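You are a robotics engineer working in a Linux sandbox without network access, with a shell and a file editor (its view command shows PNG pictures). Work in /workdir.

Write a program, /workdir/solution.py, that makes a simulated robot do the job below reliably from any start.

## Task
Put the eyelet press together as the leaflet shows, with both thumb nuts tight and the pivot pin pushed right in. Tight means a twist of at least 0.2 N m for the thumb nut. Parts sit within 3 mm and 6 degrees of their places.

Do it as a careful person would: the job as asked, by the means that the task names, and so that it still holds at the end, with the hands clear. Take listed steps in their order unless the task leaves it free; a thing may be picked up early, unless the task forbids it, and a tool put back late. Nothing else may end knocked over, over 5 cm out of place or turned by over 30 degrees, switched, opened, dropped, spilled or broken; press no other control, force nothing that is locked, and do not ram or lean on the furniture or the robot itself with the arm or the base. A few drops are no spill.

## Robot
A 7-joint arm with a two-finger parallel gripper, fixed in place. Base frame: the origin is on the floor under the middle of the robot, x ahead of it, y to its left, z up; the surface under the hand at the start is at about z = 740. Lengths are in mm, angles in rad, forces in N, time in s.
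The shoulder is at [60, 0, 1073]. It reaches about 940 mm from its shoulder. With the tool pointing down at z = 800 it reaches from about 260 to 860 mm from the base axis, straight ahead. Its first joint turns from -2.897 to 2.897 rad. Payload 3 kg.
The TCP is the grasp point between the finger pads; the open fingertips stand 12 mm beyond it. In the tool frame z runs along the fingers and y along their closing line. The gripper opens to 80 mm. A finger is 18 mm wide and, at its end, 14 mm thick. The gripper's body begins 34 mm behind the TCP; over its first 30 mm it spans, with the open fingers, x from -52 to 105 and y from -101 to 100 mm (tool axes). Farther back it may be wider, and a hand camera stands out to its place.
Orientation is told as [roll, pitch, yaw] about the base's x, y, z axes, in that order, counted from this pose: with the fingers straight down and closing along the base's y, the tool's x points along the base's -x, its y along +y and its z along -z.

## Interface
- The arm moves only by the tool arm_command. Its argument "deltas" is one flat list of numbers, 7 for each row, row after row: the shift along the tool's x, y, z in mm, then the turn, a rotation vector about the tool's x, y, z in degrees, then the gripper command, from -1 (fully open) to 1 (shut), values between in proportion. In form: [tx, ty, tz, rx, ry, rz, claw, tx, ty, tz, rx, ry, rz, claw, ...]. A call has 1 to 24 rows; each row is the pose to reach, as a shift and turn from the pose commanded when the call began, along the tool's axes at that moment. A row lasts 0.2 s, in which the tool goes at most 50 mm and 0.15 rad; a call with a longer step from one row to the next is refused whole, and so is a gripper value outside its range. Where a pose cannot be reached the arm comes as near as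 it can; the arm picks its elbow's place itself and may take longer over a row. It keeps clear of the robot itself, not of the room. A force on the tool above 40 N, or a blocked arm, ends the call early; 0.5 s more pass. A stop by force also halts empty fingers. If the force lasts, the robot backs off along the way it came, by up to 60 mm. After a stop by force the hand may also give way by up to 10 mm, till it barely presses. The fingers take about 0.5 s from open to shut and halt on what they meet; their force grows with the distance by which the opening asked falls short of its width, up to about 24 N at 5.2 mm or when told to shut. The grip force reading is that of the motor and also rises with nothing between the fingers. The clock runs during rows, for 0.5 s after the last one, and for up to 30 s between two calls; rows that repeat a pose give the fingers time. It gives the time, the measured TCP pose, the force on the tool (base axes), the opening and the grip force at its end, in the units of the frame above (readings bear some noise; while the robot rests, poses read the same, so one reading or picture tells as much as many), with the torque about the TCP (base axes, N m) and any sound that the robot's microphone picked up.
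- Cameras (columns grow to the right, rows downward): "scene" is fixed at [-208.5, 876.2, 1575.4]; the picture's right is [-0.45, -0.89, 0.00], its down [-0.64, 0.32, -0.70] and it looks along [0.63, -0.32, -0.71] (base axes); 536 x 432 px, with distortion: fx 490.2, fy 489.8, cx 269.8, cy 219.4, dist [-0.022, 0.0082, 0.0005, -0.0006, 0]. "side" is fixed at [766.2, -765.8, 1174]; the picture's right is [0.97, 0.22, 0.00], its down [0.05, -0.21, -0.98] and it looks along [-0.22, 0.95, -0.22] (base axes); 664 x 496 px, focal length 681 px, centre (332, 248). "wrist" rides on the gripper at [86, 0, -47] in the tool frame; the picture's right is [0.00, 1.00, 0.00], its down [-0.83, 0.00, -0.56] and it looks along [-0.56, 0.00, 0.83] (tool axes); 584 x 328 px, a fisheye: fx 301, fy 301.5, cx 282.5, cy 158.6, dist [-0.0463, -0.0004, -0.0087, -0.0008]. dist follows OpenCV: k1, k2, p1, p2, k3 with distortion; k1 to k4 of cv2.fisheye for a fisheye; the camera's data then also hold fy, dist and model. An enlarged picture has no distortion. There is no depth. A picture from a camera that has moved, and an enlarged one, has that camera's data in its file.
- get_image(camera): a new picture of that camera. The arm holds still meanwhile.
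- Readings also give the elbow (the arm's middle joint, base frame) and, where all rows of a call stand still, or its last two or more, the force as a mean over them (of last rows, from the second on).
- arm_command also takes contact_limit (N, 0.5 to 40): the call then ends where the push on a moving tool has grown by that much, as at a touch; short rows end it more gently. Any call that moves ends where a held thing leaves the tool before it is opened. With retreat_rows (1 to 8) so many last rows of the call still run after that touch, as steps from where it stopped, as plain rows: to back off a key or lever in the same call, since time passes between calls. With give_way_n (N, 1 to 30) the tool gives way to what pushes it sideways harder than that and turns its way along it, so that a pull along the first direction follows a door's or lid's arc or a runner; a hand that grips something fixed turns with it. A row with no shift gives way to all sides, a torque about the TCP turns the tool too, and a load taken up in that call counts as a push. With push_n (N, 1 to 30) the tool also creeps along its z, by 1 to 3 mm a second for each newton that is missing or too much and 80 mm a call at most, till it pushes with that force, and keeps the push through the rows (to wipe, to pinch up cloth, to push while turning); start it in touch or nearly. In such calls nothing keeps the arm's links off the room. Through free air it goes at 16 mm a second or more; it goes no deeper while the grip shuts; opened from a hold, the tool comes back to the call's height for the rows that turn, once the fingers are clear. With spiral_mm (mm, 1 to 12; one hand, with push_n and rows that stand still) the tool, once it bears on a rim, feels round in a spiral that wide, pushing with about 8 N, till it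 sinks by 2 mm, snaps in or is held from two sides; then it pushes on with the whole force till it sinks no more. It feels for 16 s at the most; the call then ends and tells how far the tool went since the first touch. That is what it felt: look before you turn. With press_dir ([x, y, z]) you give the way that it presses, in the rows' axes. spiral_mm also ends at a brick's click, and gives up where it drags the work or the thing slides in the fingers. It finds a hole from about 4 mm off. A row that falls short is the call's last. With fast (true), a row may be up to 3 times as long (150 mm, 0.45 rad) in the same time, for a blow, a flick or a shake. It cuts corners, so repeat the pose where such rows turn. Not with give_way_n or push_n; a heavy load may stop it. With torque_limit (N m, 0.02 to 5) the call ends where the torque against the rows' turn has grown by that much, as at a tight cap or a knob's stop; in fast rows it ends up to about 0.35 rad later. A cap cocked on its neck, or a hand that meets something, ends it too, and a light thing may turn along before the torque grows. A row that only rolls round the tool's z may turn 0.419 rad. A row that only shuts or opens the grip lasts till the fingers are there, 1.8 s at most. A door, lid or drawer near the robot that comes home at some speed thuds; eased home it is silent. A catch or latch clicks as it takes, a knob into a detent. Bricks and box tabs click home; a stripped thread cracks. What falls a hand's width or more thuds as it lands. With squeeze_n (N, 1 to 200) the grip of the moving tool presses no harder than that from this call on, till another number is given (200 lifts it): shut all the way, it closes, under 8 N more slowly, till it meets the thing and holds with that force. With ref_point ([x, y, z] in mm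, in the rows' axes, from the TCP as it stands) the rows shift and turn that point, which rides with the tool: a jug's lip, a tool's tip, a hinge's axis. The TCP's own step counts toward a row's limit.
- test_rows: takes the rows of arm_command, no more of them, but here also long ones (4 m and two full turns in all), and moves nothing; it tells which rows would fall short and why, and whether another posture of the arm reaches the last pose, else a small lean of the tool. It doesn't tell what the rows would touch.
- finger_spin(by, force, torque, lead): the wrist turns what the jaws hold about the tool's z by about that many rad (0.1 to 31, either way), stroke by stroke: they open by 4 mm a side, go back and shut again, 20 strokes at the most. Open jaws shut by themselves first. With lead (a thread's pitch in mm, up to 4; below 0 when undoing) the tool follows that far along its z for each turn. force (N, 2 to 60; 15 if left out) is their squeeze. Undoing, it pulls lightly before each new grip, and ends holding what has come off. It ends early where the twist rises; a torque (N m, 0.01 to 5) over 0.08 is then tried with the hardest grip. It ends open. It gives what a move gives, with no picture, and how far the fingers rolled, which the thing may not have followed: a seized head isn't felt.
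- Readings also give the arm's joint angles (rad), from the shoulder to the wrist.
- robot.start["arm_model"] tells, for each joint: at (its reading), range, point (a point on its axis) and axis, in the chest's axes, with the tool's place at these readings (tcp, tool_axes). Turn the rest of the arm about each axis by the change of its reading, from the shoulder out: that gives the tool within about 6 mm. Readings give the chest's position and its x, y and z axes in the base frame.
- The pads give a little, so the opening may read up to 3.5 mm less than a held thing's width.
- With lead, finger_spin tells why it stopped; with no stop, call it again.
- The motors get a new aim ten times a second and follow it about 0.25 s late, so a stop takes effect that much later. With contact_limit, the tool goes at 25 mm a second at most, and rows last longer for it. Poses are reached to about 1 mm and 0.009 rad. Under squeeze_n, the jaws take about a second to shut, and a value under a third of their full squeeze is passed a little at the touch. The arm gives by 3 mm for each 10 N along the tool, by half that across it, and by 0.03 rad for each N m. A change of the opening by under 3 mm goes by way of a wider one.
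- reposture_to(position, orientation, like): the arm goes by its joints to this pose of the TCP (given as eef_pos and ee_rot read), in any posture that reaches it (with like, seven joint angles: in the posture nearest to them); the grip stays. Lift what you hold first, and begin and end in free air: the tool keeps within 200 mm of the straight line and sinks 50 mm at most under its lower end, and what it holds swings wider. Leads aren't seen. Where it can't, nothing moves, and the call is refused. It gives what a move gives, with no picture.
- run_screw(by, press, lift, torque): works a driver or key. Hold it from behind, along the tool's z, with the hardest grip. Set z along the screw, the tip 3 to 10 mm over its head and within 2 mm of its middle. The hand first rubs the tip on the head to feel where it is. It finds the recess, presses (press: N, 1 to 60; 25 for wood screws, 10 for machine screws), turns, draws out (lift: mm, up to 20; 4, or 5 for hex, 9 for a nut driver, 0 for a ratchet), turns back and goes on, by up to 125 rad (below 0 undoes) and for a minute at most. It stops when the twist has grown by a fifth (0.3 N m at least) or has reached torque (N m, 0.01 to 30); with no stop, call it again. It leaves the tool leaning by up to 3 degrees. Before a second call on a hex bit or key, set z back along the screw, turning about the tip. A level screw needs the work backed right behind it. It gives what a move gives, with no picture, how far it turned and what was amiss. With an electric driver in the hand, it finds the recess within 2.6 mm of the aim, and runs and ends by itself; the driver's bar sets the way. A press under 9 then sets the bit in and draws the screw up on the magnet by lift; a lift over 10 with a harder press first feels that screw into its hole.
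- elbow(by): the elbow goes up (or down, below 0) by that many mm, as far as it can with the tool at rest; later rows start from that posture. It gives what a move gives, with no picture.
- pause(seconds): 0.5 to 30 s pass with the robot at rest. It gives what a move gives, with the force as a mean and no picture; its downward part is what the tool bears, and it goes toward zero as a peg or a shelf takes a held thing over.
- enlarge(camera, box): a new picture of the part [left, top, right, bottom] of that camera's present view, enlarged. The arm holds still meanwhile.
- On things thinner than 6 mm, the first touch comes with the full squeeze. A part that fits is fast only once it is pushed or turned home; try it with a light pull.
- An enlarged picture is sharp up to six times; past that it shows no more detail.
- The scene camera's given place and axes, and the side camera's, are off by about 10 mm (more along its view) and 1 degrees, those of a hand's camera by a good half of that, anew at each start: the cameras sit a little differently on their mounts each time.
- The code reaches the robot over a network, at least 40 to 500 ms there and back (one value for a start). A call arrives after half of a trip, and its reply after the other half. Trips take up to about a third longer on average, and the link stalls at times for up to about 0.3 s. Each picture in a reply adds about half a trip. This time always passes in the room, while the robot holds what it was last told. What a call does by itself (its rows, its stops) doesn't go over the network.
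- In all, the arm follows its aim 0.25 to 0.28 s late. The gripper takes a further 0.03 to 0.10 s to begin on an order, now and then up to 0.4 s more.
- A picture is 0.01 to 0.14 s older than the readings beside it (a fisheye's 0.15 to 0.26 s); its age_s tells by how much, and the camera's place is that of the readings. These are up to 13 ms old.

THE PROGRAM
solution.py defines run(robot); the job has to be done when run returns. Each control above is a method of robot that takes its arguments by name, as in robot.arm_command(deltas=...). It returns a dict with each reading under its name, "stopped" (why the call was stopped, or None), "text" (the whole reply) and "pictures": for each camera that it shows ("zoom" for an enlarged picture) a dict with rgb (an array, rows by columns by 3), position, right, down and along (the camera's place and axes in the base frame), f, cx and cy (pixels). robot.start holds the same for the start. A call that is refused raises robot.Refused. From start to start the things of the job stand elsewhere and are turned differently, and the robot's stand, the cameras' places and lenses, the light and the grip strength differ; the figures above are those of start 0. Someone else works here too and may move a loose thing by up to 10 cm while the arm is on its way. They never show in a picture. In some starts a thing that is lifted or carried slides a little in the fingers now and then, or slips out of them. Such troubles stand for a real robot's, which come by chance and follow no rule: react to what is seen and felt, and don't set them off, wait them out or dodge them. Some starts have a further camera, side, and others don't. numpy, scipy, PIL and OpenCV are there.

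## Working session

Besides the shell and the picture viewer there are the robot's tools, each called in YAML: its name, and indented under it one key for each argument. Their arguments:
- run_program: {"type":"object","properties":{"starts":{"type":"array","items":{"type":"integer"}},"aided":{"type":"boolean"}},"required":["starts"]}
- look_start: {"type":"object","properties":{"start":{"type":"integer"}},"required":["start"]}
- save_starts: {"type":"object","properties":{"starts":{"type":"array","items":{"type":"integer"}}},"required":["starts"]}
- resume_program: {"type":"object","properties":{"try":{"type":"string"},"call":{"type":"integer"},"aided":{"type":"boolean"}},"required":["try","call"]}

Start 0 reads:
time_s: 0.0
eef_pos: [504.6, 178.4, 1010.4]
ee_rot: [0.0, 0.0, 0.0]
wrist_force: [0.3, -0.7, 0.0]
wrist_torque: [0.01, 0.03, 0.0]
grip_width: 79.9
finger_force: 0.0
joint angles: [0.379, -0.127, 0.003, 2.384, 0.0, 0.885, 0.38]
elbow: [99.5, 12.3, 1396.8]
chest position: [-0.1, 0.0, 1072.9]
chest axes: [[1.0, 0.0002, 0.0], [-0.0002, 1.0, 0.0], [0.0, 0.0, 1.0]]
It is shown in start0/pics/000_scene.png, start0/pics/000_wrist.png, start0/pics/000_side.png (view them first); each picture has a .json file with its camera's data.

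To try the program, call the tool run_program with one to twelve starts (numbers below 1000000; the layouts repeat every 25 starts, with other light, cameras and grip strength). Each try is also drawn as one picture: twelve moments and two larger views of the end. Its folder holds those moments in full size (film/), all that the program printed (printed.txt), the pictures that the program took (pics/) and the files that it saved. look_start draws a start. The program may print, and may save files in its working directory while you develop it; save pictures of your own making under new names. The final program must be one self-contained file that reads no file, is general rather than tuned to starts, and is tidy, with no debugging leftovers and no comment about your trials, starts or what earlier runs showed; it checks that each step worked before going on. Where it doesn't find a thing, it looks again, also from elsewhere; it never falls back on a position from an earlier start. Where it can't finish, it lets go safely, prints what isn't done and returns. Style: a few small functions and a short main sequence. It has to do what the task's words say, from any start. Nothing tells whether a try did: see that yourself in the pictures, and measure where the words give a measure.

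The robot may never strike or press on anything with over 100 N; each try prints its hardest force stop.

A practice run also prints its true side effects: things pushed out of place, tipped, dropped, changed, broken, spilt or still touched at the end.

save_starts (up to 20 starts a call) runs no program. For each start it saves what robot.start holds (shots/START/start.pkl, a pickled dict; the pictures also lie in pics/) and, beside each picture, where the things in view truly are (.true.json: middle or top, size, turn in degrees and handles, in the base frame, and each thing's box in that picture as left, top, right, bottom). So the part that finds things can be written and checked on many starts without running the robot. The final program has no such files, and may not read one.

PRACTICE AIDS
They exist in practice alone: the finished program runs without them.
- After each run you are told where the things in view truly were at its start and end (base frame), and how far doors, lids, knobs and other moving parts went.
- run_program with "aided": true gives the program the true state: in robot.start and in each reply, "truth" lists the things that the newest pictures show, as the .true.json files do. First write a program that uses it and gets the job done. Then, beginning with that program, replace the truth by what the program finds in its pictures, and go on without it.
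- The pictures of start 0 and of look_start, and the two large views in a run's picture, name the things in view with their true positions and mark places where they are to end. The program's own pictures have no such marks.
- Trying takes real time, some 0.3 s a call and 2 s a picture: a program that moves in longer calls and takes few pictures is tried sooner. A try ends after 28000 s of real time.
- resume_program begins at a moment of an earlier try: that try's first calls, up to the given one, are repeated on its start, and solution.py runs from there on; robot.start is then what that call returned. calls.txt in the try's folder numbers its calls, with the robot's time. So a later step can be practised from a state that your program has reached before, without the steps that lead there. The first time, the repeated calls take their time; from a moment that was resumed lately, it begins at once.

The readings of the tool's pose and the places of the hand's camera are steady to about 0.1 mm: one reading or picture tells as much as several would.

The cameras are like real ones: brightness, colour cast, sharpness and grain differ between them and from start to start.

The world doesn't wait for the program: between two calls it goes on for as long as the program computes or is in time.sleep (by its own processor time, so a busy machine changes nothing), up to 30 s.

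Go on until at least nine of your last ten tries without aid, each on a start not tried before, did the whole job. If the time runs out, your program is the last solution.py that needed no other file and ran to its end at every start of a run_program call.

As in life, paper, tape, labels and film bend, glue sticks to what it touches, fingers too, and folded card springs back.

```bash
cd /workdir; ls -laR . | head -50; cat start0/pics/*.json; nproc; free -g
```

```text
.:
total 16
drwxr-xr-x  4 agent agent 4096 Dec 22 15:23 .
drwxr-xr-x 22 root  root  4096 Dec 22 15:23 ..
drwxr-xr-x  2 agent agent 4096 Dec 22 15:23 pics
drwxr-xr-x  3 agent agent 4096 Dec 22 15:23 start0

./pics:
total 8
drwxr-xr-x 2 agent agent 4096 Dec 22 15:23 .
drwxr-xr-x 4 agent agent 4096 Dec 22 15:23 ..

./start0:
total 12
drwxr-xr-x 3 agent agent 4096 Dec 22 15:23 .
drwxr-xr-x 4 agent agent 4096 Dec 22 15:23 ..
drwxr-xr-x 2 agent agent 4096 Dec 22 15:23 pics

./start0/pics:
total 980
drwxr-xr-x 2 agent agent   4096 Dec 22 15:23 .
drwxr-xr-x 3 agent agent   4096 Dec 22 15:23 ..
-rw-r--r-- 1 agent agent    276 Jan  1  1970 000_scene.json
-rw-r--r-- 1 agent agent 320149 Jan  1  1970 000_scene.png
-rw-r--r-- 1 agent agent    195 Jan  1  1970 000_side.json
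-rw-r--r-- 1 agent agent 402604 Jan  1  1970 000_side.png
-rw-r--r-- 1 agent agent    272 Jan  1  1970 000_wrist.json
-rw-r--r-- 1 agent agent 253867 Jan  1  1970 000_wrist.png
{"position": [-208.5, 876.2, 1575.4], "right": [-0.4505, -0.8928, 0.0], "down": [-0.6371, 0.3215, -0.7005], "along": [0.6254, -0.3156, -0.7137], "f": 490.2, "cx": 269.8, "cy": 219.4, "fy": 489.8, "dist": [-0.022, 0.0082, 0.0005, -0.0006, 0], "model": "radial", "age_s": 0.065}{"position": [766.2, -765.8, 1174.0], "right": [0.9745, 0.2243, 0.0], "down": [0.0485, -0.2108, -0.9763], "along": [-0.219, 0.9514, -0.2164], "f": 681.4, "cx": 332.0, "cy": 248.0, "age_s": 0.116}{"position": [419.1, 178.1, 1056.8], "right": [-0.0014, 1.0, 0.0008], "down": [0.8277, 0.0007, 0.5611], "along": [0.5611, 0.0015, -0.8277], "f": 301.0, "cx": 282.5, "cy": 158.6, "fy": 301.5, "dist": [-0.0463, -0.0004, -0.0087, -0.0008], "model": "fisheye", "age_s": 0.247}2
               total        used        free      shared  buff/cache   available
Mem:               3           0           3           0           0           3
Swap:              0           0           0
```

View /workdir/start0/pics/000_scene.png

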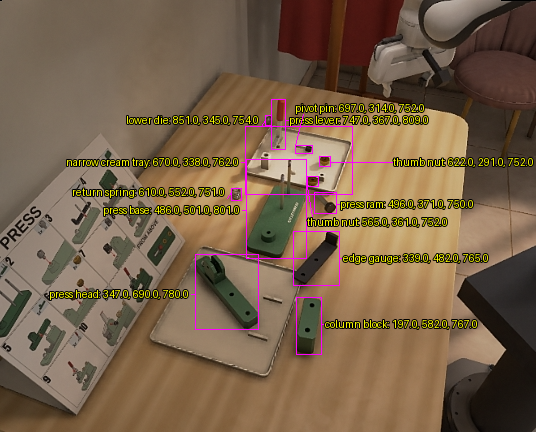

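View /workdir/start0/pics/000_wrist.png

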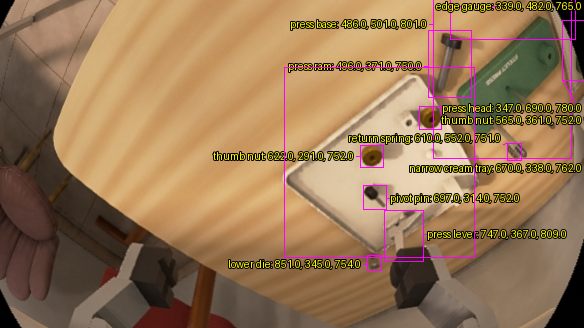

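View /workdir/start0/pics/000_side.png

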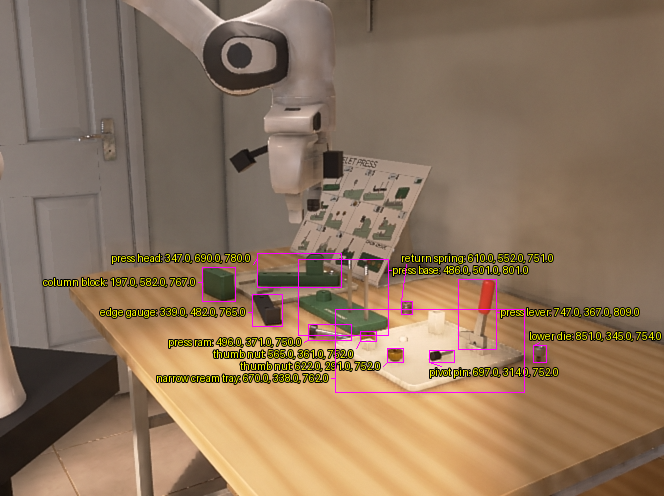

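save_starts:
  starts: [0,1,2,3,4,5,6,7,8,9,10,11,12,13,14,15,16,17,18,19]

```text
shots/0: start.pkl, pics/000_scene.true.json, pics/000_wrist.true.json, pics/000_side.true.json
shots/1: start.pkl, pics/000_scene.true.json, pics/000_wrist.true.json, pics/000_side.true.json
shots/2: start.pkl, pics/000_scene.true.json, pics/000_wrist.true.json, pics/000_side.true.json
shots/3: start.pkl, pics/000_scene.true.json, pics/000_wrist.true.json, pics/000_side.true.json
shots/4: start.pkl, pics/000_scene.true.json, pics/000_wrist.true.json, pics/000_side.true.json
shots/5: start.pkl, pics/000_scene.true.json, pics/000_wrist.true.json, pics/000_side.true.json
shots/6: start.pkl, pics/000_scene.true.json, pics/000_wrist.true.json, pics/000_side.true.json
shots/7: start.pkl, pics/000_scene.true.json, pics/000_wrist.true.json, pics/000_side.true.json
shots/8: start.pkl, pics/000_scene.true.json, pics/000_wrist.true.json, pics/000_side.true.json
shots/9: start.pkl, pics/000_scene.true.json, pics/000_wrist.true.json, pics/000_side.true.json
shots/10: start.pkl, pics/000_scene.true.json, pics/000_wrist.true.json, pics/000_side.true.json
shots/11: start.pkl, pics/000_scene.true.json, pics/000_wrist.true.json, pics/000_side.true.json
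shots/12: start.pkl, pics/000_scene.true.json, pics/000_wrist.true.json, pics/000_side.true.json
shots/13: start.pkl, pics/000_scene.true.json, pics/000_wrist.true.json, pics/000_side.true.json
shots/14: start.pkl, pics/000_scene.true.json, pics/000_wrist.true.json, pics/000_side.true.json
shots/15: start.pkl, pics/000_scene.true.json, pics/000_wrist.true.json, pics/000_side.true.json
shots/16: start.pkl, pics/000_scene.true.json, pics/000_wrist.true.json, pics/000_side.true.json
shots/17: start.pkl, pics/000_scene.true.json, pics/000_wrist.true.json, pics/000_side.true.json
shots/18: start.pkl, pics/000_scene.true.json, pics/000_wrist.true.json, pics/000_side.true.json
shots/19: start.pkl, pics/000_scene.true.json, pics/000_wrist.true.json, pics/000_side.true.json
```

```bash
cd /workdir; ls -R shots/0; cat shots/0/pics/*scene.true.json; python3 -c "
import pickle
d=pickle.load(open('shots/0/start.pkl','rb'))
for k,v in d.items():
    if k!='pictures': print(k,':',v)
for k,v in d['pictures'].items(): print(k,{a:(b if a!='rgb' else b.shape) for a,b in v.items()})
"; python3 -V; pip list 2>/dev/null; which gcc g++ cc
```

```text
shots/0:
pics
start.pkl

shots/0/pics:
000_scene.json
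000_scene.png
000_scene.true.json
000_side.json
000_side.png
000_side.true.json
000_wrist.json
000_wrist.png
000_wrist.true.json
{"time_s": 0.0, "things": [{"name": "press base", "centre": [486.0, 501.0, 801.0], "size": [215.0, 85.0, 123.0], "yaw": -45.0, "tilt": 0, "foot_top_z": [740.0, 863.0], "box": [246, 159, 306, 258]}, {"name": "lower die", "centre": [851.0, 345.0, 754.0], "size": [20.0, 20.0, 29.0], "yaw": -43.0, "tilt": 0, "foot_top_z": [740.0, 769.0], "box": [265, 115, 271, 125]}, {"name": "edge gauge", "centre": [339.0, 482.0, 765.0], "size": [142.0, 34.0, 34.0], "yaw": 119.0, "tilt": 6, "foot_top_z": [740.0, 789.0], "box": [293, 231, 339, 285]}, {"name": "column block", "centre": [197.0, 582.0, 767.0], "size": [89.0, 34.0, 55.0], "yaw": 142.0, "tilt": 0, "foot_top_z": [740.0, 795.0], "box": [296, 297, 321, 354]}, {"name": "press head", "centre": [347.0, 690.0, 780.0], "size": [189.0, 34.0, 72.0], "yaw": -169.0, "tilt": 0, "foot_top_z": [744.0, 816.0], "box": [195, 254, 258, 329]}, {"name": "return spring", "centre": [610.0, 552.0, 751.0], "size": [24.0, 24.0, 22.0], "yaw": 115.0, "tilt": 0, "foot_top_z": [740.0, 762.0], "box": [231, 188, 241, 200]}, {"name": "press ram", "centre": [496.0, 371.0, 750.0], "size": [26.0, 26.0, 76.0], "yaw": 86.0, "tilt": 83, "foot_top_z": [727.0, 772.0], "box": [314, 192, 336, 213]}, {"name": "press lever", "centre": [747.0, 367.0, 809.0], "size": [74.0, 21.0, 129.0], "yaw": -45.0, "tilt": 0, "foot_top_z": [744.0, 873.0], "box": [271, 99, 285, 149]}, {"name": "pivot pin", "centre": [697.0, 314.0, 752.0], "size": [16.0, 16.0, 46.0], "yaw": -45.0, "tilt": 90, "foot_top_z": [743.0, 761.0], "box": [295, 145, 312, 153]}, {"name": "thumb nut", "centre": [565.0, 361.0, 752.0], "size": [26.0, 25.0, 16.0], "yaw": 126.0, "tilt": 0, "foot_top_z":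 [744.0, 760.0], "box": [307, 176, 318, 186]}, {"name": "thumb nut", "centre": [622.0, 291.0, 752.0], "size": [26.0, 25.0, 16.0], "yaw": -129.0, "tilt": 0, "foot_top_z": [744.0, 760.0], "box": [319, 156, 330, 166]}, {"name": "narrow cream tray", "centre": [670.0, 338.0, 762.0], "size": [220.0, 240.0, 44.0], "yaw": -45.0, "tilt": 0, "foot_top_z": [740.0, 784.0], "box": [245, 126, 352, 194]}]}stopped : None
text : time_s: 0.0
eef_pos: [504.6, 178.4, 1010.4]
ee_rot: [0.0, 0.0, 0.0]
wrist_force: [0.3, -0.7, 0.0]
wrist_torque: [0.01, 0.03, 0.0]
grip_width: 79.9
finger_force: 0.0
joint angles: [0.379, -0.127, 0.003, 2.384, 0.0, 0.885, 0.38]
elbow: [99.5, 12.3, 1396.8]
chest position: [-0.1, 0.0, 1072.9]
chest axes: [[1.0, 0.0002, 0.0], [-0.0002, 1.0, 0.0], [0.0, 0.0, 1.0]]
time_s : 0.0
eef_pos : [504.6, 178.4, 1010.4]
ee_rot : [0.0, 0.0, 0.0]
wrist_force : [0.3, -0.7, 0.0]
wrist_torque : [0.01, 0.03, 0.0]
grip_width : 79.9
finger_force : 0.0
joint angles : [0.379, -0.127, 0.003, 2.384, 0.0, 0.885, 0.38]
elbow : [99.5, 12.3, 1396.8]
chest position : [-0.1, 0.0, 1072.9]
chest axes : [[1.0, 0.0002, 0.0], [-0.0002, 1.0, 0.0], [0.0, 0.0, 1.0]]
arm_model : {'at': [0.37839, -0.12741, 0.00332, 2.38429, 0.00052, 0.88488, 0.38118], 'range': [[-2.86234, 2.86234], [-1.72788, 1.72788], [-2.86234, 2.86234], [0.10472, 3.03687], [-2.86234, 2.86234], [-0.57596, 3.12414], [-3.64774, 2.07694]], 'point': [[60.0, 0.0, 0.0], [60.0, 0.0, 0.0], [22.7, -14.8, 313.4], [98.6, 15.7, 323.9], [422.9, 145.7, 144.4], [422.9, 145.7, 144.4], [504.5, 178.5, 37.4]], 'axis': [[0.0, 0.0, 1.0], [-0.3694, 0.9293, 0.0], [-0.118, -0.0469, 0.9919], [-0.3725, 0.928, -0.0004], [0.7181, 0.2879, -0.6336], [-0.3722, 0.9281, -0.0001], [-0.0002, -0.0001, -1.0]], 'slides': [False, False, False, False, False, False, False], 'tcp':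 [504.5, 178.4, -62.6], 'tool_axes': [[-1.0, -0.0002, 0.0002], [-0.0002, 1.0, -0.0001], [-0.0002, -0.0001, -1.0]]}
scene {'position': array([-208.5,  876.2, 1575.4]), 'right': array([-0.4505, -0.8928,  0.    ]), 'down': array([-0.6371,  0.3215, -0.7005]), 'along': array([ 0.6254, -0.3156, -0.7137]), 'f': 490.2, 'cx': 269.8, 'cy': 219.4, 'fy': 489.8, 'dist': array([-0.022 ,  0.0082,  0.0005, -0.0006,  0.    ]), 'model': 'radial', 'age_s': 0.065, 'rgb': (432, 536, 3)}
wrist {'position': array([ 419.1,  178.1, 1056.8]), 'right': array([-1.4e-03,  1.0e+00,  8.0e-04]), 'down': array([8.277e-01, 7.000e-04, 5.611e-01]), 'along': array([ 0.5611,  0.0015, -0.8277]), 'f': 301.0, 'cx': 282.5, 'cy': 158.6, 'fy': 301.5, 'dist': array([-0.0463, -0.0004, -0.0087, -0.0008]), 'model': 'fisheye', 'age_s': 0.247, 'rgb': (328, 584, 3)}
side {'position': array([ 766.2, -765.8, 1174. ]), 'right': array([0.9745, 0.2243, 0.    ]), 'down': array([ 0.0485, -0.2108, -0.9763]), 'along': array([-0.219 ,  0.9514, -0.2164]), 'f': 681.4, 'cx': 332.0, 'cy': 248.0, 'age_s': 0.116, 'rgb': (496, 664, 3)}
Python 3.13.15which: no gcc in (/usr/local/sbin:/usr/local/bin:/usr/sbin:/usr/bin:/sbin:/bin)
which: no g++ in (/usr/local/sbin:/usr/local/bin:/usr/sbin:/usr/bin:/sbin:/bin)
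which: no cc in (/usr/local/sbin:/usr/local/bin:/usr/sbin:/usr/bin:/sbin:/bin)
```

save_starts:
  starts: [20,21,22,23,24,25,26,27,28,29,30,31,32,33,34,35,36,37,38,39]

```text
shots/20: start.pkl, pics/000_scene.true.json, pics/000_wrist.true.json, pics/000_side.true.json
shots/21: start.pkl, pics/000_scene.true.json, pics/000_wrist.true.json, pics/000_side.true.json
shots/22: start.pkl, pics/000_scene.true.json, pics/000_wrist.true.json, pics/000_side.true.json
shots/23: start.pkl, pics/000_scene.true.json, pics/000_wrist.true.json, pics/000_side.true.json
shots/24: start.pkl, pics/000_scene.true.json, pics/000_wrist.true.json, pics/000_side.true.json
shots/25: start.pkl, pics/000_scene.true.json, pics/000_wrist.true.json, pics/000_side.true.json
shots/26: start.pkl, pics/000_scene.true.json, pics/000_wrist.true.json, pics/000_side.true.json
shots/27: start.pkl, pics/000_scene.true.json, pics/000_wrist.true.json, pics/000_side.true.json
shots/28: start.pkl, pics/000_scene.true.json, pics/000_wrist.true.json, pics/000_side.true.json
shots/29: start.pkl, pics/000_scene.true.json, pics/000_wrist.true.json, pics/000_side.true.json
shots/30: start.pkl, pics/000_scene.true.json, pics/000_wrist.true.json, pics/000_side.true.json
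shots/31: start.pkl, pics/000_scene.true.json, pics/000_wrist.true.json, pics/000_side.true.json
shots/32: start.pkl, pics/000_scene.true.json, pics/000_wrist.true.json, pics/000_side.true.json
shots/33: start.pkl, pics/000_scene.true.json, pics/000_wrist.true.json, pics/000_side.true.json
shots/34: start.pkl, pics/000_scene.true.json, pics/000_wrist.true.json, pics/000_side.true.json
shots/35: start.pkl, pics/000_scene.true.json, pics/000_wrist.true.json, pics/000_side.true.json
shots/36: start.pkl, pics/000_scene.true.json, pics/000_wrist.true.json, pics/000_side.true.json
shots/37: start.pkl, pics/000_scene.true.json, pics/000_wrist.true.json, pics/000_side.true.json
shots/38: start.pkl, pics/000_scene.true.json, pics/000_wrist.true.json, pics/000_side.true.json
shots/39: start.pkl, pics/000_scene.true.json, pics/000_wrist.true.json, pics/000_side.true.json
```

```bash
cd /workdir; python3 -c "
import numpy, scipy, cv2, PIL; print(numpy.__version__, scipy.__version__, cv2.__version__, PIL.__version__)
import pkgutil; print([m.name for m in pkgutil.iter_modules() if 'site-packages' in str(m.module_finder)])"
cat > tl.py <<'E'
import json,glob,pickle,sys
for s in range(int(sys.argv[1]),int(sys.argv[2])):
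    d=pickle.load(open(f'shots/{s}/start.pkl','rb'))
    print('==',s,d['eef_pos'],d['ee_rot'],d['chest position'],{k:(v['position'].tolist(),v['rgb'].shape,v['f']) for k,v in d['pictures'].items()})
    for t in json.load(open(f'shots/{s}/pics/000_scene.true.json'))['things']:
        print('  ',t['name'],t['centre'],t['size'],t['yaw'],t['tilt'],t['foot_top_z'])
E
python3 tl.py 0 6
```

```text
2.3.5 1.16.1 4.12.0 12.3.0
['OpenGL', 'PIL', 'absl', 'etils', 'fsspec', 'glfw', 'importlib_resources', 'mujoco', 'numpy', 'scipy', 'typing_extensions', 'zipp']
== 0 [504.6, 178.4, 1010.4] [0.0, 0.0, 0.0] [-0.1, 0.0, 1072.9] {'scene': ([-208.5, 876.2, 1575.4], (432, 536, 3), 490.2), 'wrist': ([419.1, 178.1, 1056.8], (328, 584, 3), 301.0), 'side': ([766.2, -765.8, 1174.0], (496, 664, 3), 681.4)}
   press base [486.0, 501.0, 801.0] [215.0, 85.0, 123.0] -45.0 0 [740.0, 863.0]
   lower die [851.0, 345.0, 754.0] [20.0, 20.0, 29.0] -43.0 0 [740.0, 769.0]
   edge gauge [339.0, 482.0, 765.0] [142.0, 34.0, 34.0] 119.0 6 [740.0, 789.0]
   column block [197.0, 582.0, 767.0] [89.0, 34.0, 55.0] 142.0 0 [740.0, 795.0]
   press head [347.0, 690.0, 780.0] [189.0, 34.0, 72.0] -169.0 0 [744.0, 816.0]
   return spring [610.0, 552.0, 751.0] [24.0, 24.0, 22.0] 115.0 0 [740.0, 762.0]
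   press ram [496.0, 371.0, 750.0] [26.0, 26.0, 76.0] 86.0 83 [727.0, 772.0]
   press lever [747.0, 367.0, 809.0] [74.0, 21.0, 129.0] -45.0 0 [744.0, 873.0]
   pivot pin [697.0, 314.0, 752.0] [16.0, 16.0, 46.0] -45.0 90 [743.0, 761.0]
   thumb nut [565.0, 361.0, 752.0] [26.0, 25.0, 16.0] 126.0 0 [744.0, 760.0]
   thumb nut [622.0, 291.0, 752.0] [26.0, 25.0, 16.0] -129.0 0 [744.0, 760.0]
   narrow cream tray [670.0, 338.0, 762.0] [220.0, 240.0, 44.0] -45.0 0 [740.0, 784.0]
== 1 [179.1, 389.7, 1018.4] [0.0, 0.0, -0.001] [0.0, 0.1, 1073.1] {'scene': ([472.6, -156.4, 1708.7], (432, 536, 3), 451.8), 'wrist': ([94.0, 389.5, 1064.0], (328, 584, 3), 301.0), 'side': ([-576.0, 1206.6, 1250.1], (496, 664, 3), 681.4)}
   press base [557.0, 501.0, 801.0] [215.0, 85.0, 123.0] -45.0 0 [740.0, 863.0]
   lower die [800.0, 289.0, 758.0] [20.0, 20.0, 29.0] 148.0 0 [744.0, 773.0]
   edge gauge [229.0, 622.0, 765.0] [142.0, 34.0, 34.0] 27.0 6 [740.0, 789.0]
   column block [678.0, 587.0, 767.0] [89.0, 34.0, 55.0] -34.0 0 [740.0, 795.0]
   press head [359.0, 732.0, 780.0] [189.0, 34.0, 72.0] -65.0 0 [744.0, 816.0]
   return spring [714.0, 347.0, 755.0] [24.0, 24.0, 22.0] 2.0 0 [744.0, 766.0]
   press ram [437.0, 475.0, 749.0] [26.0, 26.0, 76.0] 89.0 83 [730.0, 769.0]
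   press lever [818.0, 367.0, 809.0] [74.0, 21.0, 129.0] -45.0 0 [744.0, 873.0]
   pivot pin [768.0, 314.0, 752.0] [16.0, 16.0, 46.0] -45.0 90 [743.0, 761.0]
   thumb nut [552.0, 146.0, 748.0] [26.0, 25.0, 16.0] 126.0 0 [740.0, 756.0]
   thumb nut [731.0, 102.0, 748.0] [26.0, 25.0, 16.0] 9.0 0 [740.0, 756.0]
== 2 [512.5, -43.1, 1036.2] [0.0, 0.0, 0.0] [-0.2, 0.0, 1073.0] {'scene': ([285.5, 799.1, 1431.2], (432, 536, 3), 470.8), 'wrist': ([426.5, -43.4, 1082.9], (328, 584, 3), 301.0), 'side': ([221.0, -727.1, 1165.8], (496, 664, 3), 617.8)}
   press base [802.0, 16.0, 801.0] [215.0, 85.0, 123.0] -167.0 0 [740.0, 863.0]
   lower die [652.0, -83.0, 758.0] [20.0, 20.0, 29.0] 95.0 0 [744.0, 773.0]
   edge gauge [583.0, 408.0, 769.0] [142.0, 34.0, 34.0] -120.0 0 [752.0, 786.0]
   column block [760.0, 374.0, 771.0] [89.0, 34.0, 55.0] 65.0 0 [744.0, 799.0]
   press head [669.0, 359.0, 780.0] [189.0, 34.0, 72.0] -97.0 0 [744.0, 816.0]
   return spring [847.0, -166.0, 751.0] [24.0, 24.0, 22.0] -149.0 0 [740.0, 762.0]
   press ram [567.0, 128.0, 749.0] [26.0, 26.0, 76.0] 67.0 83 [730.0, 769.0]
   press lever [738.0, -219.0, 809.0] [74.0, 21.0, 129.0] -90.0 0 [744.0, 873.0]
   pivot pin [665.0, -221.0, 752.0] [16.0, 16.0, 46.0] -90.0 90 [743.0, 761.0]
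   thumb nut [530.0, -162.0, 748.0] [26.0, 25.0, 16.0] -56.0 0 [740.0, 756.0]
   thumb nut [588.0, -340.0, 748.0] [26.0, 25.0, 16.0] 22.0 0 [740.0, 756.0]
   narrow cream tray [663.0, -185.0, 762.0] [220.0, 240.0, 44.0] -90.0 0 [740.0, 784.0]
== 3 [377.7, -64.1, 1056.3] [0.0, 0.0, 0.0] [-0.1, 0.1, 1073.1] {'scene': ([235.5, 664.2, 1630.0], (432, 536, 3), 482.7), 'wrist': ([292.6, -64.4, 1103.1], (328, 584, 3), 301.0), 'side': ([87.9, -1098.7, 1274.7], (496, 664, 3), 681.4)}
   press base [594.0, 50.0, 801.0] [215.0, 85.0, 123.0] 97.0 0 [740.0, 863.0]
   lower die [532.0, -222.0, 754.0] [20.0, 20.0, 29.0] -25.0 0 [740.0, 769.0]
   edge gauge [504.0, 373.0, 765.0] [142.0, 34.0, 34.0] 10.0 6 [740.0, 790.0]
   column block [824.0, 35.0, 767.0] [89.0, 34.0, 55.0] 14.0 0 [740.0, 795.0]
   press head [662.0, 323.0, 780.0] [189.0, 34.0, 72.0] -91.0 0 [744.0, 816.0]
   return spring [611.0, -274.0, 755.0] [24.0, 24.0, 22.0] 18.0 0 [744.0, 766.0]
   press ram [678.0, -9.0, 749.0] [26.0, 26.0, 76.0] 133.0 83 [730.0, 769.0]
   press lever [741.0, -227.0, 809.0] [74.0, 21.0, 129.0] -91.0 0 [744.0, 873.0]
   pivot pin [668.0, -227.0, 752.0] [16.0, 16.0, 46.0] -91.0 90 [743.0, 761.0]
   thumb nut [613.0, -203.0, 752.0] [26.0, 25.0, 16.0] 93.0 0 [744.0, 760.0]
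   thumb nut [503.0, -346.0, 748.0] [26.0, 25.0, 16.0] 103.0 0 [740.0, 756.0]
   narrow cream tray [667.0, -192.0, 762.0] [220.0, 240.0, 44.0] -91.0 0 [740.0, 784.0]
== 4 [370.3, 173.1, 1088.5] [0.0, 0.0, 0.0] [0.1, 0.0, 1072.9] {'scene': ([378.4, 608.9, 1675.1], (432, 536, 3), 496.0), 'wrist': ([284.4, 173.6, 1135.1], (328, 584, 3), 301.0), 'side': ([174.2, 886.6, 1128.8], (496, 664, 3), 635.9)}
   press base [648.0, 10.0, 801.0] [215.0, 85.0, 123.0] -90.0 0 [740.0, 863.0]
   lower die [509.0, -317.0, 754.0] [20.0, 20.0, 29.0] -147.0 0 [740.0, 769.0]
   edge gauge [529.0, 186.0, 767.0] [142.0, 34.0, 34.0] -147.0 8 [740.0, 794.0]
   column block [517.0, 7.0, 767.0] [89.0, 34.0, 55.0] -78.0 0 [740.0, 795.0]
   press head [650.0, 279.0, 780.0] [189.0, 34.0, 72.0] -81.0 0 [744.0, 816.0]
   return spring [763.0, 85.0, 751.0] [24.0, 24.0, 22.0] -7.0 0 [740.0, 762.0]
   press ram [655.0, -391.0, 749.0] [26.0, 26.0, 76.0] 54.0 83 [730.0, 769.0]
   press lever [738.0, -270.0, 809.0] [74.0, 21.0, 129.0] -90.0 0 [744.0, 873.0]
   pivot pin [665.0, -271.0, 752.0] [16.0, 16.0, 46.0] -90.0 90 [743.0, 761.0]
   thumb nut [634.0, -208.0, 752.0] [26.0, 25.0, 16.0] -8.0 0 [744.0, 760.0]
   thumb nut [469.0, -368.0, 748.0] [26.0, 25.0, 16.0] -56.0 0 [740.0, 756.0]
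== 5 [452.0, 278.4, 1082.0] [0.0, 0.0, 0.0] [0.0, -0.0, 1073.0] {'scene': ([-567.9, 507.9, 1838.0], (432, 536, 3), 563.9), 'wrist': ([366.1, 279.0, 1128.4], (328, 584, 3), 301.0), 'side': ([597.4, -379.5, 1087.9], (496, 664, 3), 679.8)}
   press base [561.0, 576.0, 801.0] [215.0, 85.0, 123.0] -150.0 0 [740.0, 863.0]
   lower die [720.0, 328.0, 758.0] [20.0, 20.0, 29.0] -105.0 0 [744.0, 773.0]
   edge gauge [218.0, 603.0, 766.0] [142.0, 34.0, 34.0] 150.0 14 [740.0, 793.0]
   column block [332.0, 775.0, 771.0] [89.0, 34.0, 55.0] -65.0 0 [744.0, 799.0]
   press head [267.0, 753.0, 780.0] [189.0, 34.0, 72.0] -51.0 0 [744.0, 816.0]
   return spring [438.0, 422.0, 751.0] [24.0, 24.0, 22.0] -76.0 0 [740.0, 762.0]
   press ram [465.0, 322.0, 749.0] [26.0, 26.0, 76.0] -66.0 83 [730.0, 769.0]
   press lever [712.0, 402.0, 809.0] [74.0, 21.0, 129.0] -45.0 0 [744.0, 873.0]
   pivot pin [662.0, 349.0, 752.0] [16.0, 16.0, 46.0] -45.0 90 [743.0, 761.0]
   thumb nut [540.0, 245.0, 748.0] [26.0, 25.0, 16.0] 157.0 0 [740.0, 756.0]
   thumb nut [655.0, 293.0, 752.0] [26.0, 25.0, 16.0] -43.0 0 [744.0, 760.0]
   narrow cream tray [635.0, 373.0, 762.0] [220.0, 240.0, 44.0] -45.0 0 [740.0, 784.0]
```

```bash
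cd /workdir; cat > mont.py <<'E'
import sys,cv2,numpy as np
def mont(ims,cols,out,scale=1,labels=None):
    ims=[cv2.imread(i) if isinstance(i,str) else i for i in ims]
    ims=[cv2.resize(i,None,fx=scale,fy=scale,interpolation=cv2.INTER_AREA if scale<1 else cv2.INTER_CUBIC) for i in ims]
    h=max(i.shape[0] for i in ims);w=max(i.shape[1] for i in ims)
    rows=(len(ims)+cols-1)//cols
    M=np.zeros((rows*h,cols*w,3),np.uint8)
    for k,i in enumerate(ims):
        r,c=divmod(k,cols);M[r*h:r*h+i.shape[0],c*w:c*w+i.shape[1]]=i
        if labels: cv2.putText(M,str(labels[k]),(c*w+4,r*h+16),0,0.5,(0,255,255),1)
    cv2.imwrite(out,M)
if __name__=='__main__':
    mont(sys.argv[4:],int(sys.argv[2]),sys.argv[1],float(sys.argv[3]),[a.split('/')[-1] for a in sys.argv[4:]])
E
python3 -c "
from mont import *
mont([f'shots/{s}/pics/000_scene.png' for s in range(12)],4,'m.png',0.9,list(range(12)))
mont([f'shots/{s}/pics/000_scene.png' for s in range(12,28)],4,'m2.png',0.9,list(range(12,28)))"
```

```text
(no output)
```

View /workdir/m.png

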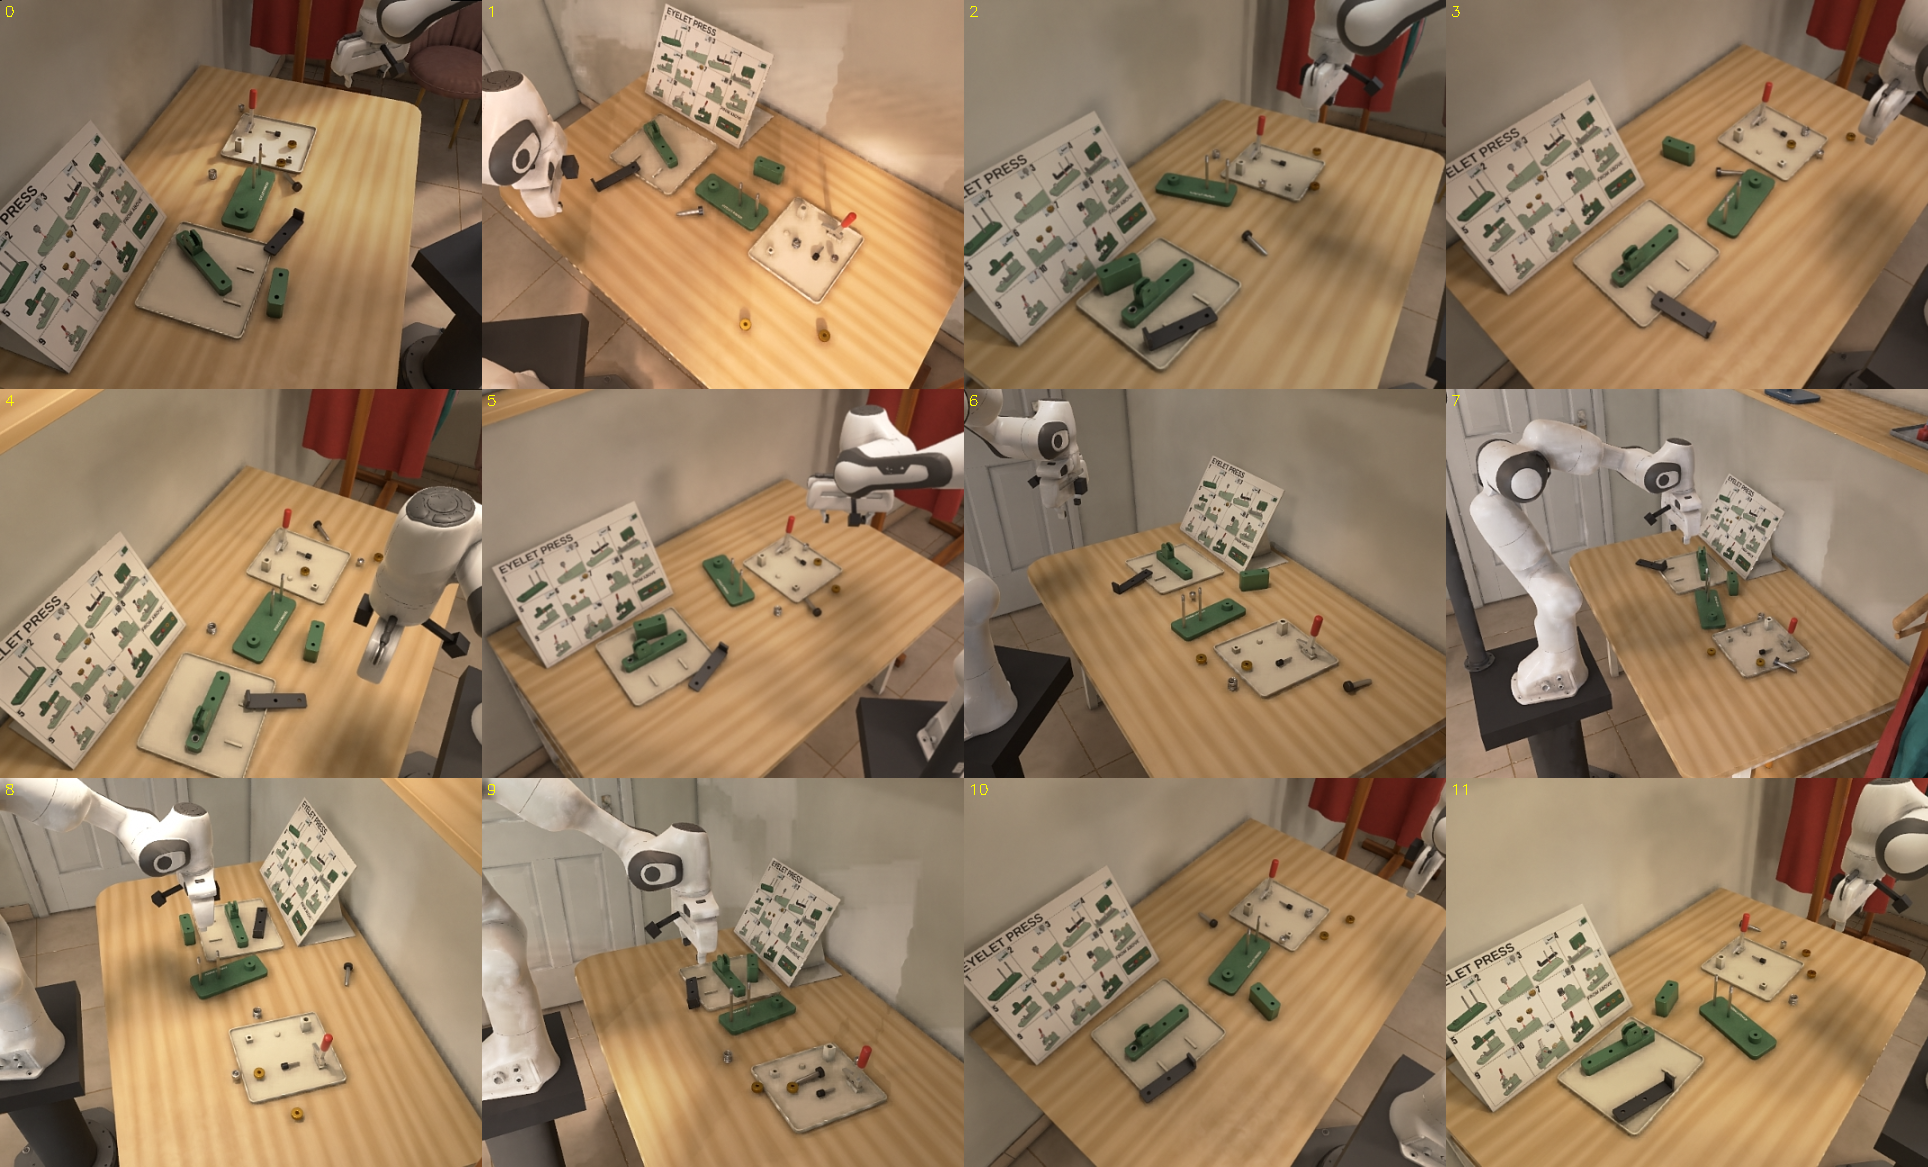

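View /workdir/m2.png

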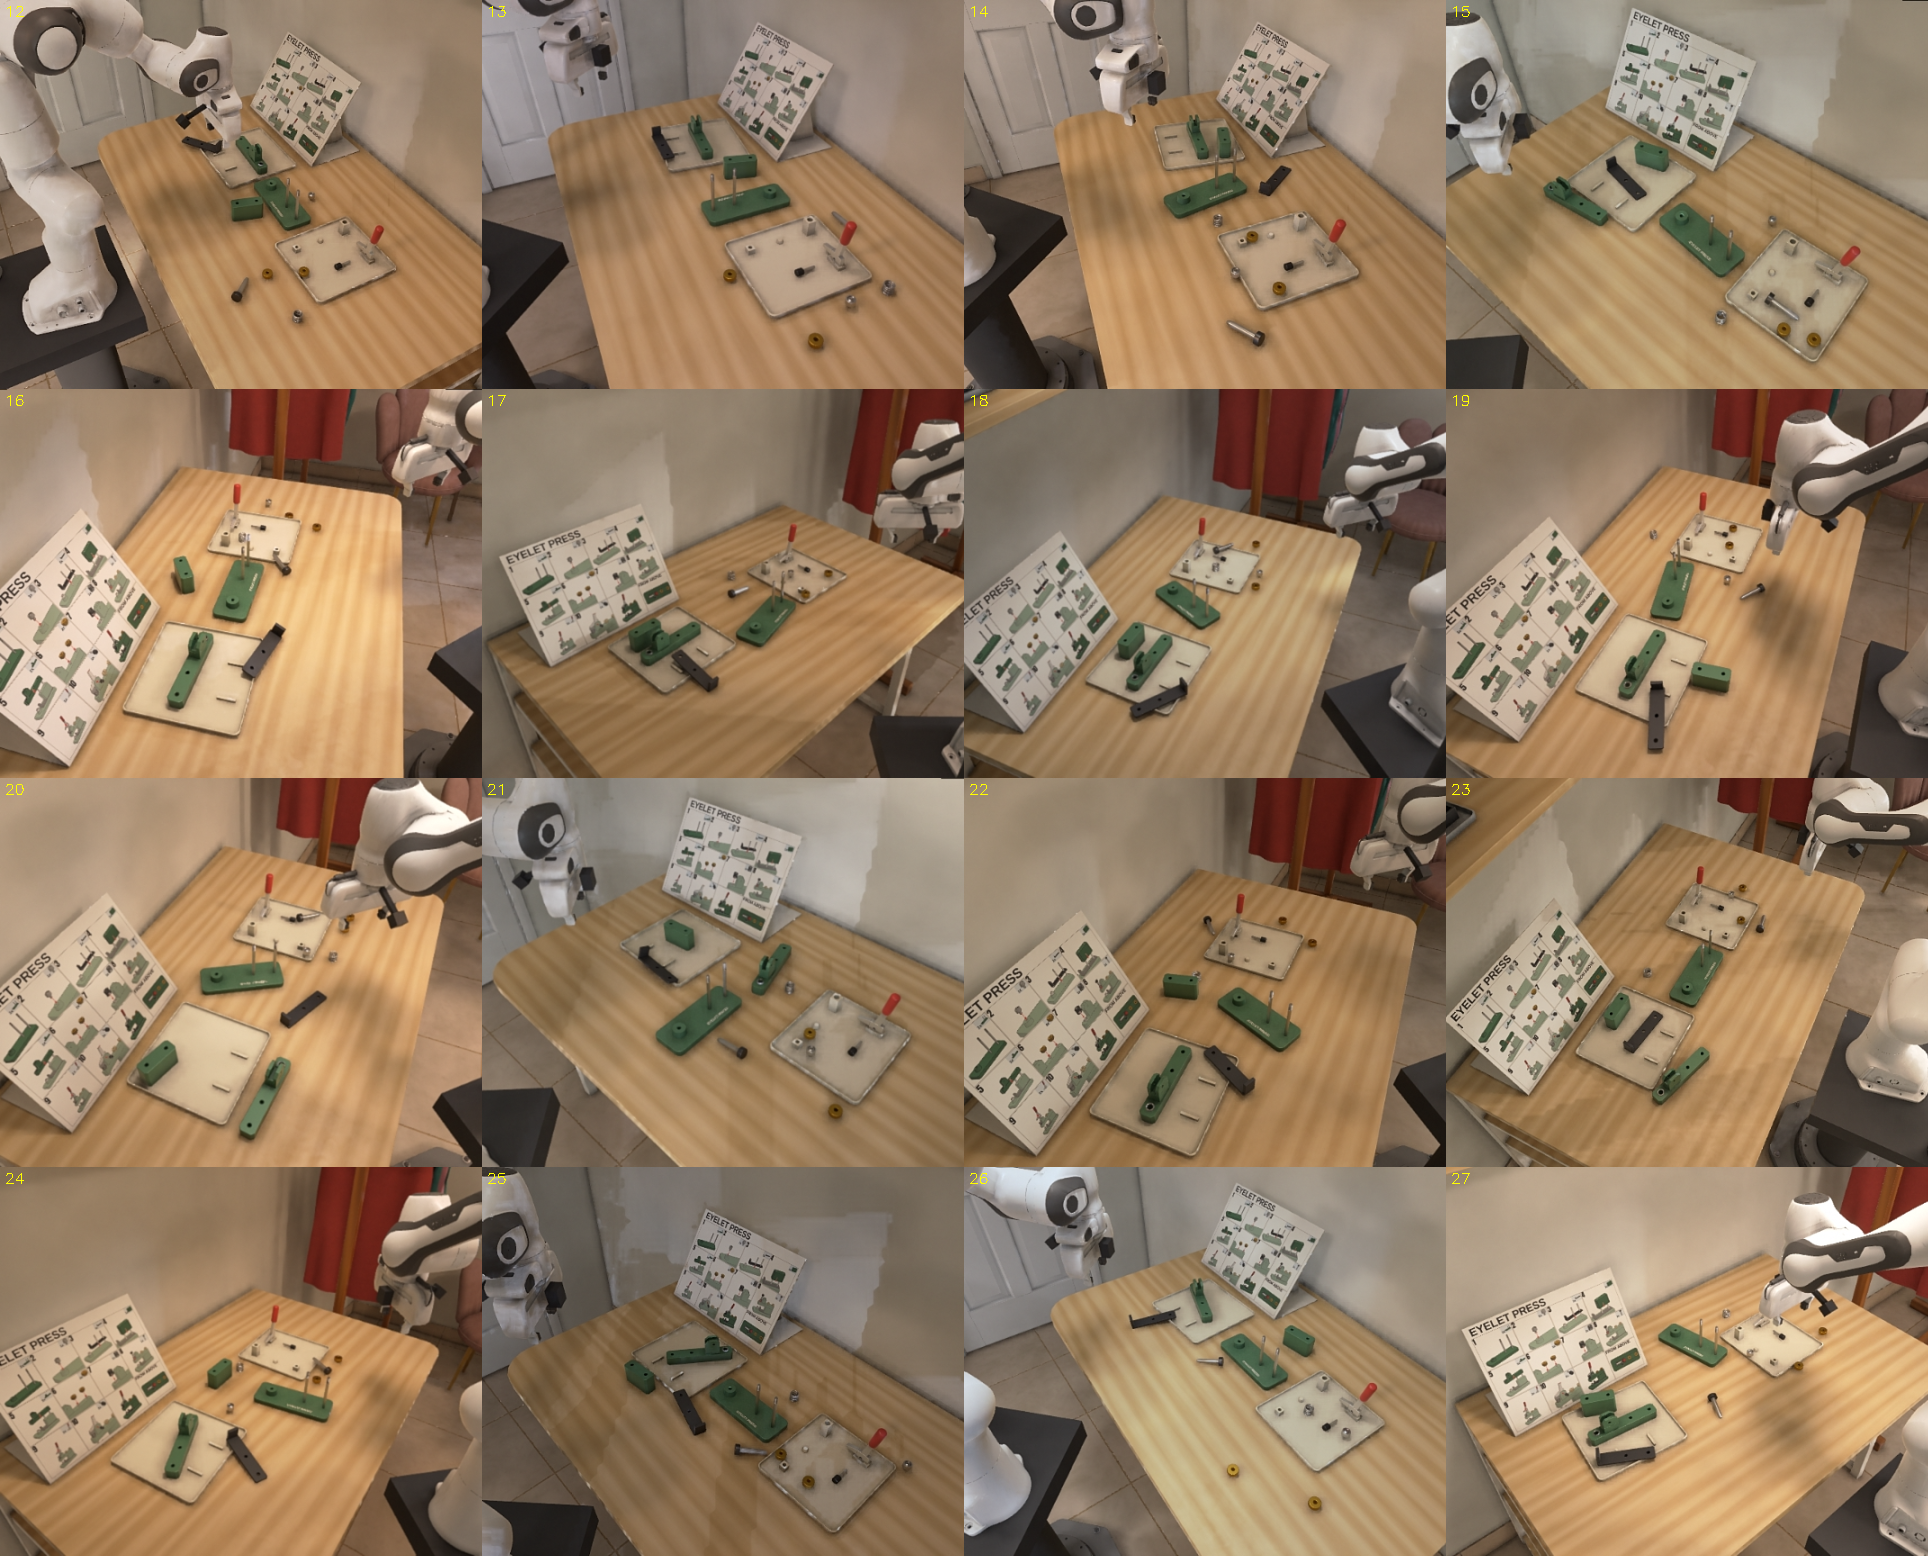

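```bash
cd /workdir; cat > solution.py <<'E'
def run(robot):
    for b in ([170,0,350,195],[185,10,265,90],[255,35,345,125],[172,60,262,150],[240,100,330,190],[210,50,300,140]):
        r=robot.enlarge(camera='scene',box=b)
        print(r['text'], {k:(v if k!='rgb' else v.shape) for k,v in r['pictures']['zoom'].items()})
    for b in ([230,220,335,315],[300,245,390,335],[380,245,470,335],[305,310,395,400],[100,150,200,250],[170,150,270,250]):
        r=robot.enlarge(camera='scene',box=b)
    print([a for a in dir(robot)])
E
```

```text
(no output)
```

run_program:
  starts: [15]
  aided: true

```text
start 15: the program ran to its end; ended at 4 s after 12 calls; force stops 0; side effects: none; picture: runs/003_start15/film.png
truly, at the start (base frame, mm): press base middle [548.0, 417.0, 801.0], turned -52.0 degrees; lower die middle [722.0, 448.0, 754.0], turned 84.0 degrees; edge gauge middle [373.0, 616.0, 761.0], turned -56.0 degrees; column block middle [443.0, 677.0, 771.0], turned 151.0 degrees; press head middle [249.0, 545.0, 776.0], turned -38.0 degrees; return spring middle [568.0, 215.0, 751.0], turned -72.0 degrees; press ram middle [698.0, 224.0, 753.0], turned -132.0 degrees; press lever middle [818.0, 296.0, 809.0], turned -45.0 degrees; pivot pin middle [768.0, 243.0, 752.0], turned -45.0 degrees; thumb nut middle [689.0, 176.0, 752.0], turned 143.0 degrees; thumb nut middle [744.0, 150.0, 752.0], turned -12.0 degrees; wide cream tray middle [388.0, 621.0, 746.0], turned -45.0 degrees
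truly, at the end (base frame, mm): press base middle [548.0, 417.0, 801.0], turned -52.0 degrees; lower die middle [722.0, 448.0, 754.0], turned 84.0 degrees; edge gauge middle [373.0, 616.0, 761.0], turned -56.0 degrees; column block middle [443.0, 677.0, 771.0], turned 151.0 degrees; press head middle [249.0, 545.0, 776.0], turned -38.0 degrees; return spring middle [568.0, 215.0, 751.0], turned -72.0 degrees; press ram middle [698.0, 224.0, 753.0], turned -132.0 degrees; press lever middle [818.0, 296.0, 809.0], turned -45.0 degrees; pivot pin middle [768.0, 243.0, 752.0], turned -45.0 degrees; thumb nut middle [689.0, 176.0, 752.0], turned 143.0 degrees; thumb nut middle [744.0, 150.0, 752.0], turned -12.0 degrees; wide cream tray middle [388.0, 621.0, 746.0], turned -45.0 degrees
2.21 times; it has an f, cx and cy of its own {'position': array([ 469. , -205.2, 1604.2]), 'right': array([ 0.9976, -0.069 ,  0.    ]), 'down': array([-0.0522, -0.754 , -0.6548]), 'along': array([ 0.0452,  0.6532, -0.7558]), 'f': 1101.8, 'cx': 289.5, 'cy': 487.8, 'age_s': 0.081, 'rgb': (434, 536, 3)}
5.37 times; it has an f, cx and cy of its own {'position': array([ 469. , -205.2, 1604.2]), 'right': array([ 0.9976, -0.069 ,  0.    ]), 'down': array([-0.0522, -0.754 , -0.6548]), 'along': array([ 0.0452,  0.6532, -0.7558]), 'f': 2675.5, 'cx': 508.9, 'cy': 1130.1, 'age_s': 0.069, 'rgb': (434, 536, 3)}
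4.78 times; it has an f, cx and cy of its own {'position': array([ 469. , -205.2, 1604.2]), 'right': array([ 0.9976, -0.069 ,  0.    ]), 'down': array([-0.0522, -0.754 , -0.6548]), 'along': array([ 0.0452,  0.6532, -0.7558]), 'f': 2384.6, 'cx': 122.7, 'cy': 886.5, 'age_s': 0.1, 'rgb': (434, 536, 3)}
4.79 times; it has an f, cx and cy of its own {'position': array([ 469. , -205.2, 1604.2]), 'right': array([ 0.9976, -0.069 ,  0.    ]), 'down': array([-0.0522, -0.754 , -0.6548]), 'along': array([ 0.0452,  0.6532, -0.7558]), 'f': 2388.9, 'cx': 521.5, 'cy': 767.0, 'age_s': 0.088, 'rgb': (434, 536, 3)}
4.81 times; it has an f, cx and cy of its own {'position': array([ 469. , -205.2, 1604.2]), 'right': array([ 0.9976, -0.069 ,  0.    ]), 'down': array([-0.0522, -0.754 , -0.6548]), 'along': array([ 0.0452,  0.6532, -0.7558]), 'f': 2395.3, 'cx': 194.7, 'cy': 575.1, 'age_s': 0.099, 'rgb': (434, 536, 3)}
4.79 times; it has an f, cx and cy of its own {'position': array([ 469. , -205.2, 1604.2]), 'right': array([ 0.9976, -0.069 ,  0.    ]), 'down': array([-0.0522, -0.754 , -0.6548]), 'along': array([ 0.0452,  0.6532, -0.7558]), 'f': 2388.9, 'cx': 338.8, 'cy': 815.0, 'age_s': 0.094, 'rgb': (434, 536, 3)}
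['Refused', '__class__', '__delattr__', '__dict__', '__dir__', '__doc__', '__eq__', '__firstlineno__', '__format__', '__ge__', '__getattr__', '__getattribute__', '__getstate__', '__gt__', '__hash__', '__init__', '__init_subclass__', '__le__', '__lt__', '__module__', '__ne__', '__new__', '__reduce__', '__reduce_ex__', '__repr__', '__setattr__', '__sizeof__', '__static_attributes__', '__str__', '__subclasshook__', '__weakref__', '_answer', '_n', 'start']
```

```bash
cd /workdir; ls -R runs/003_start15; cat runs/003_start15/calls.txt; python3 mont.py m.png 3 1.2 runs/003_start15/pics/00[1-6]*zoom.png; python3 mont.py m2.png 3 1.2 runs/003_start15/pics/00[7-9]*zoom.png runs/003_start15/pics/01*zoom.png
```

```text
runs/003_start15:
calls.txt
film
film.png
pics
printed.txt
solution.py

runs/003_start15/film:
00_0s.png
01_0s.png
02_0s.png
03_0s.png
04_0s.png
05_0s.png
06_4s.png
07_4s.png
08_4s.png
09_4s.png
10_4s.png
11_4s.png

runs/003_start15/pics:
000_scene.json
000_scene.png
000_side.json
000_side.png
000_wrist.json
000_wrist.png
001_zoom.json
001_zoom.png
002_zoom.json
002_zoom.png
003_zoom.json
003_zoom.png
004_zoom.json
004_zoom.png
005_zoom.json
005_zoom.png
006_zoom.json
006_zoom.png
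007_zoom.json
007_zoom.png
008_zoom.json
008_zoom.png
009_zoom.json
009_zoom.png
010_zoom.json
010_zoom.png
011_zoom.json
011_zoom.png
012_zoom.json
012_zoom.png
1 0.1 s enlarge
2 0.5 s enlarge
3 0.8 s enlarge
4 1.1 s enlarge
5 1.4 s enlarge
6 1.8 s enlarge
7 2.1 s enlarge
8 2.4 s enlarge
9 2.8 s enlarge
10 3.1 s enlarge
11 3.4 s enlarge
12 3.7 s enlarge
```

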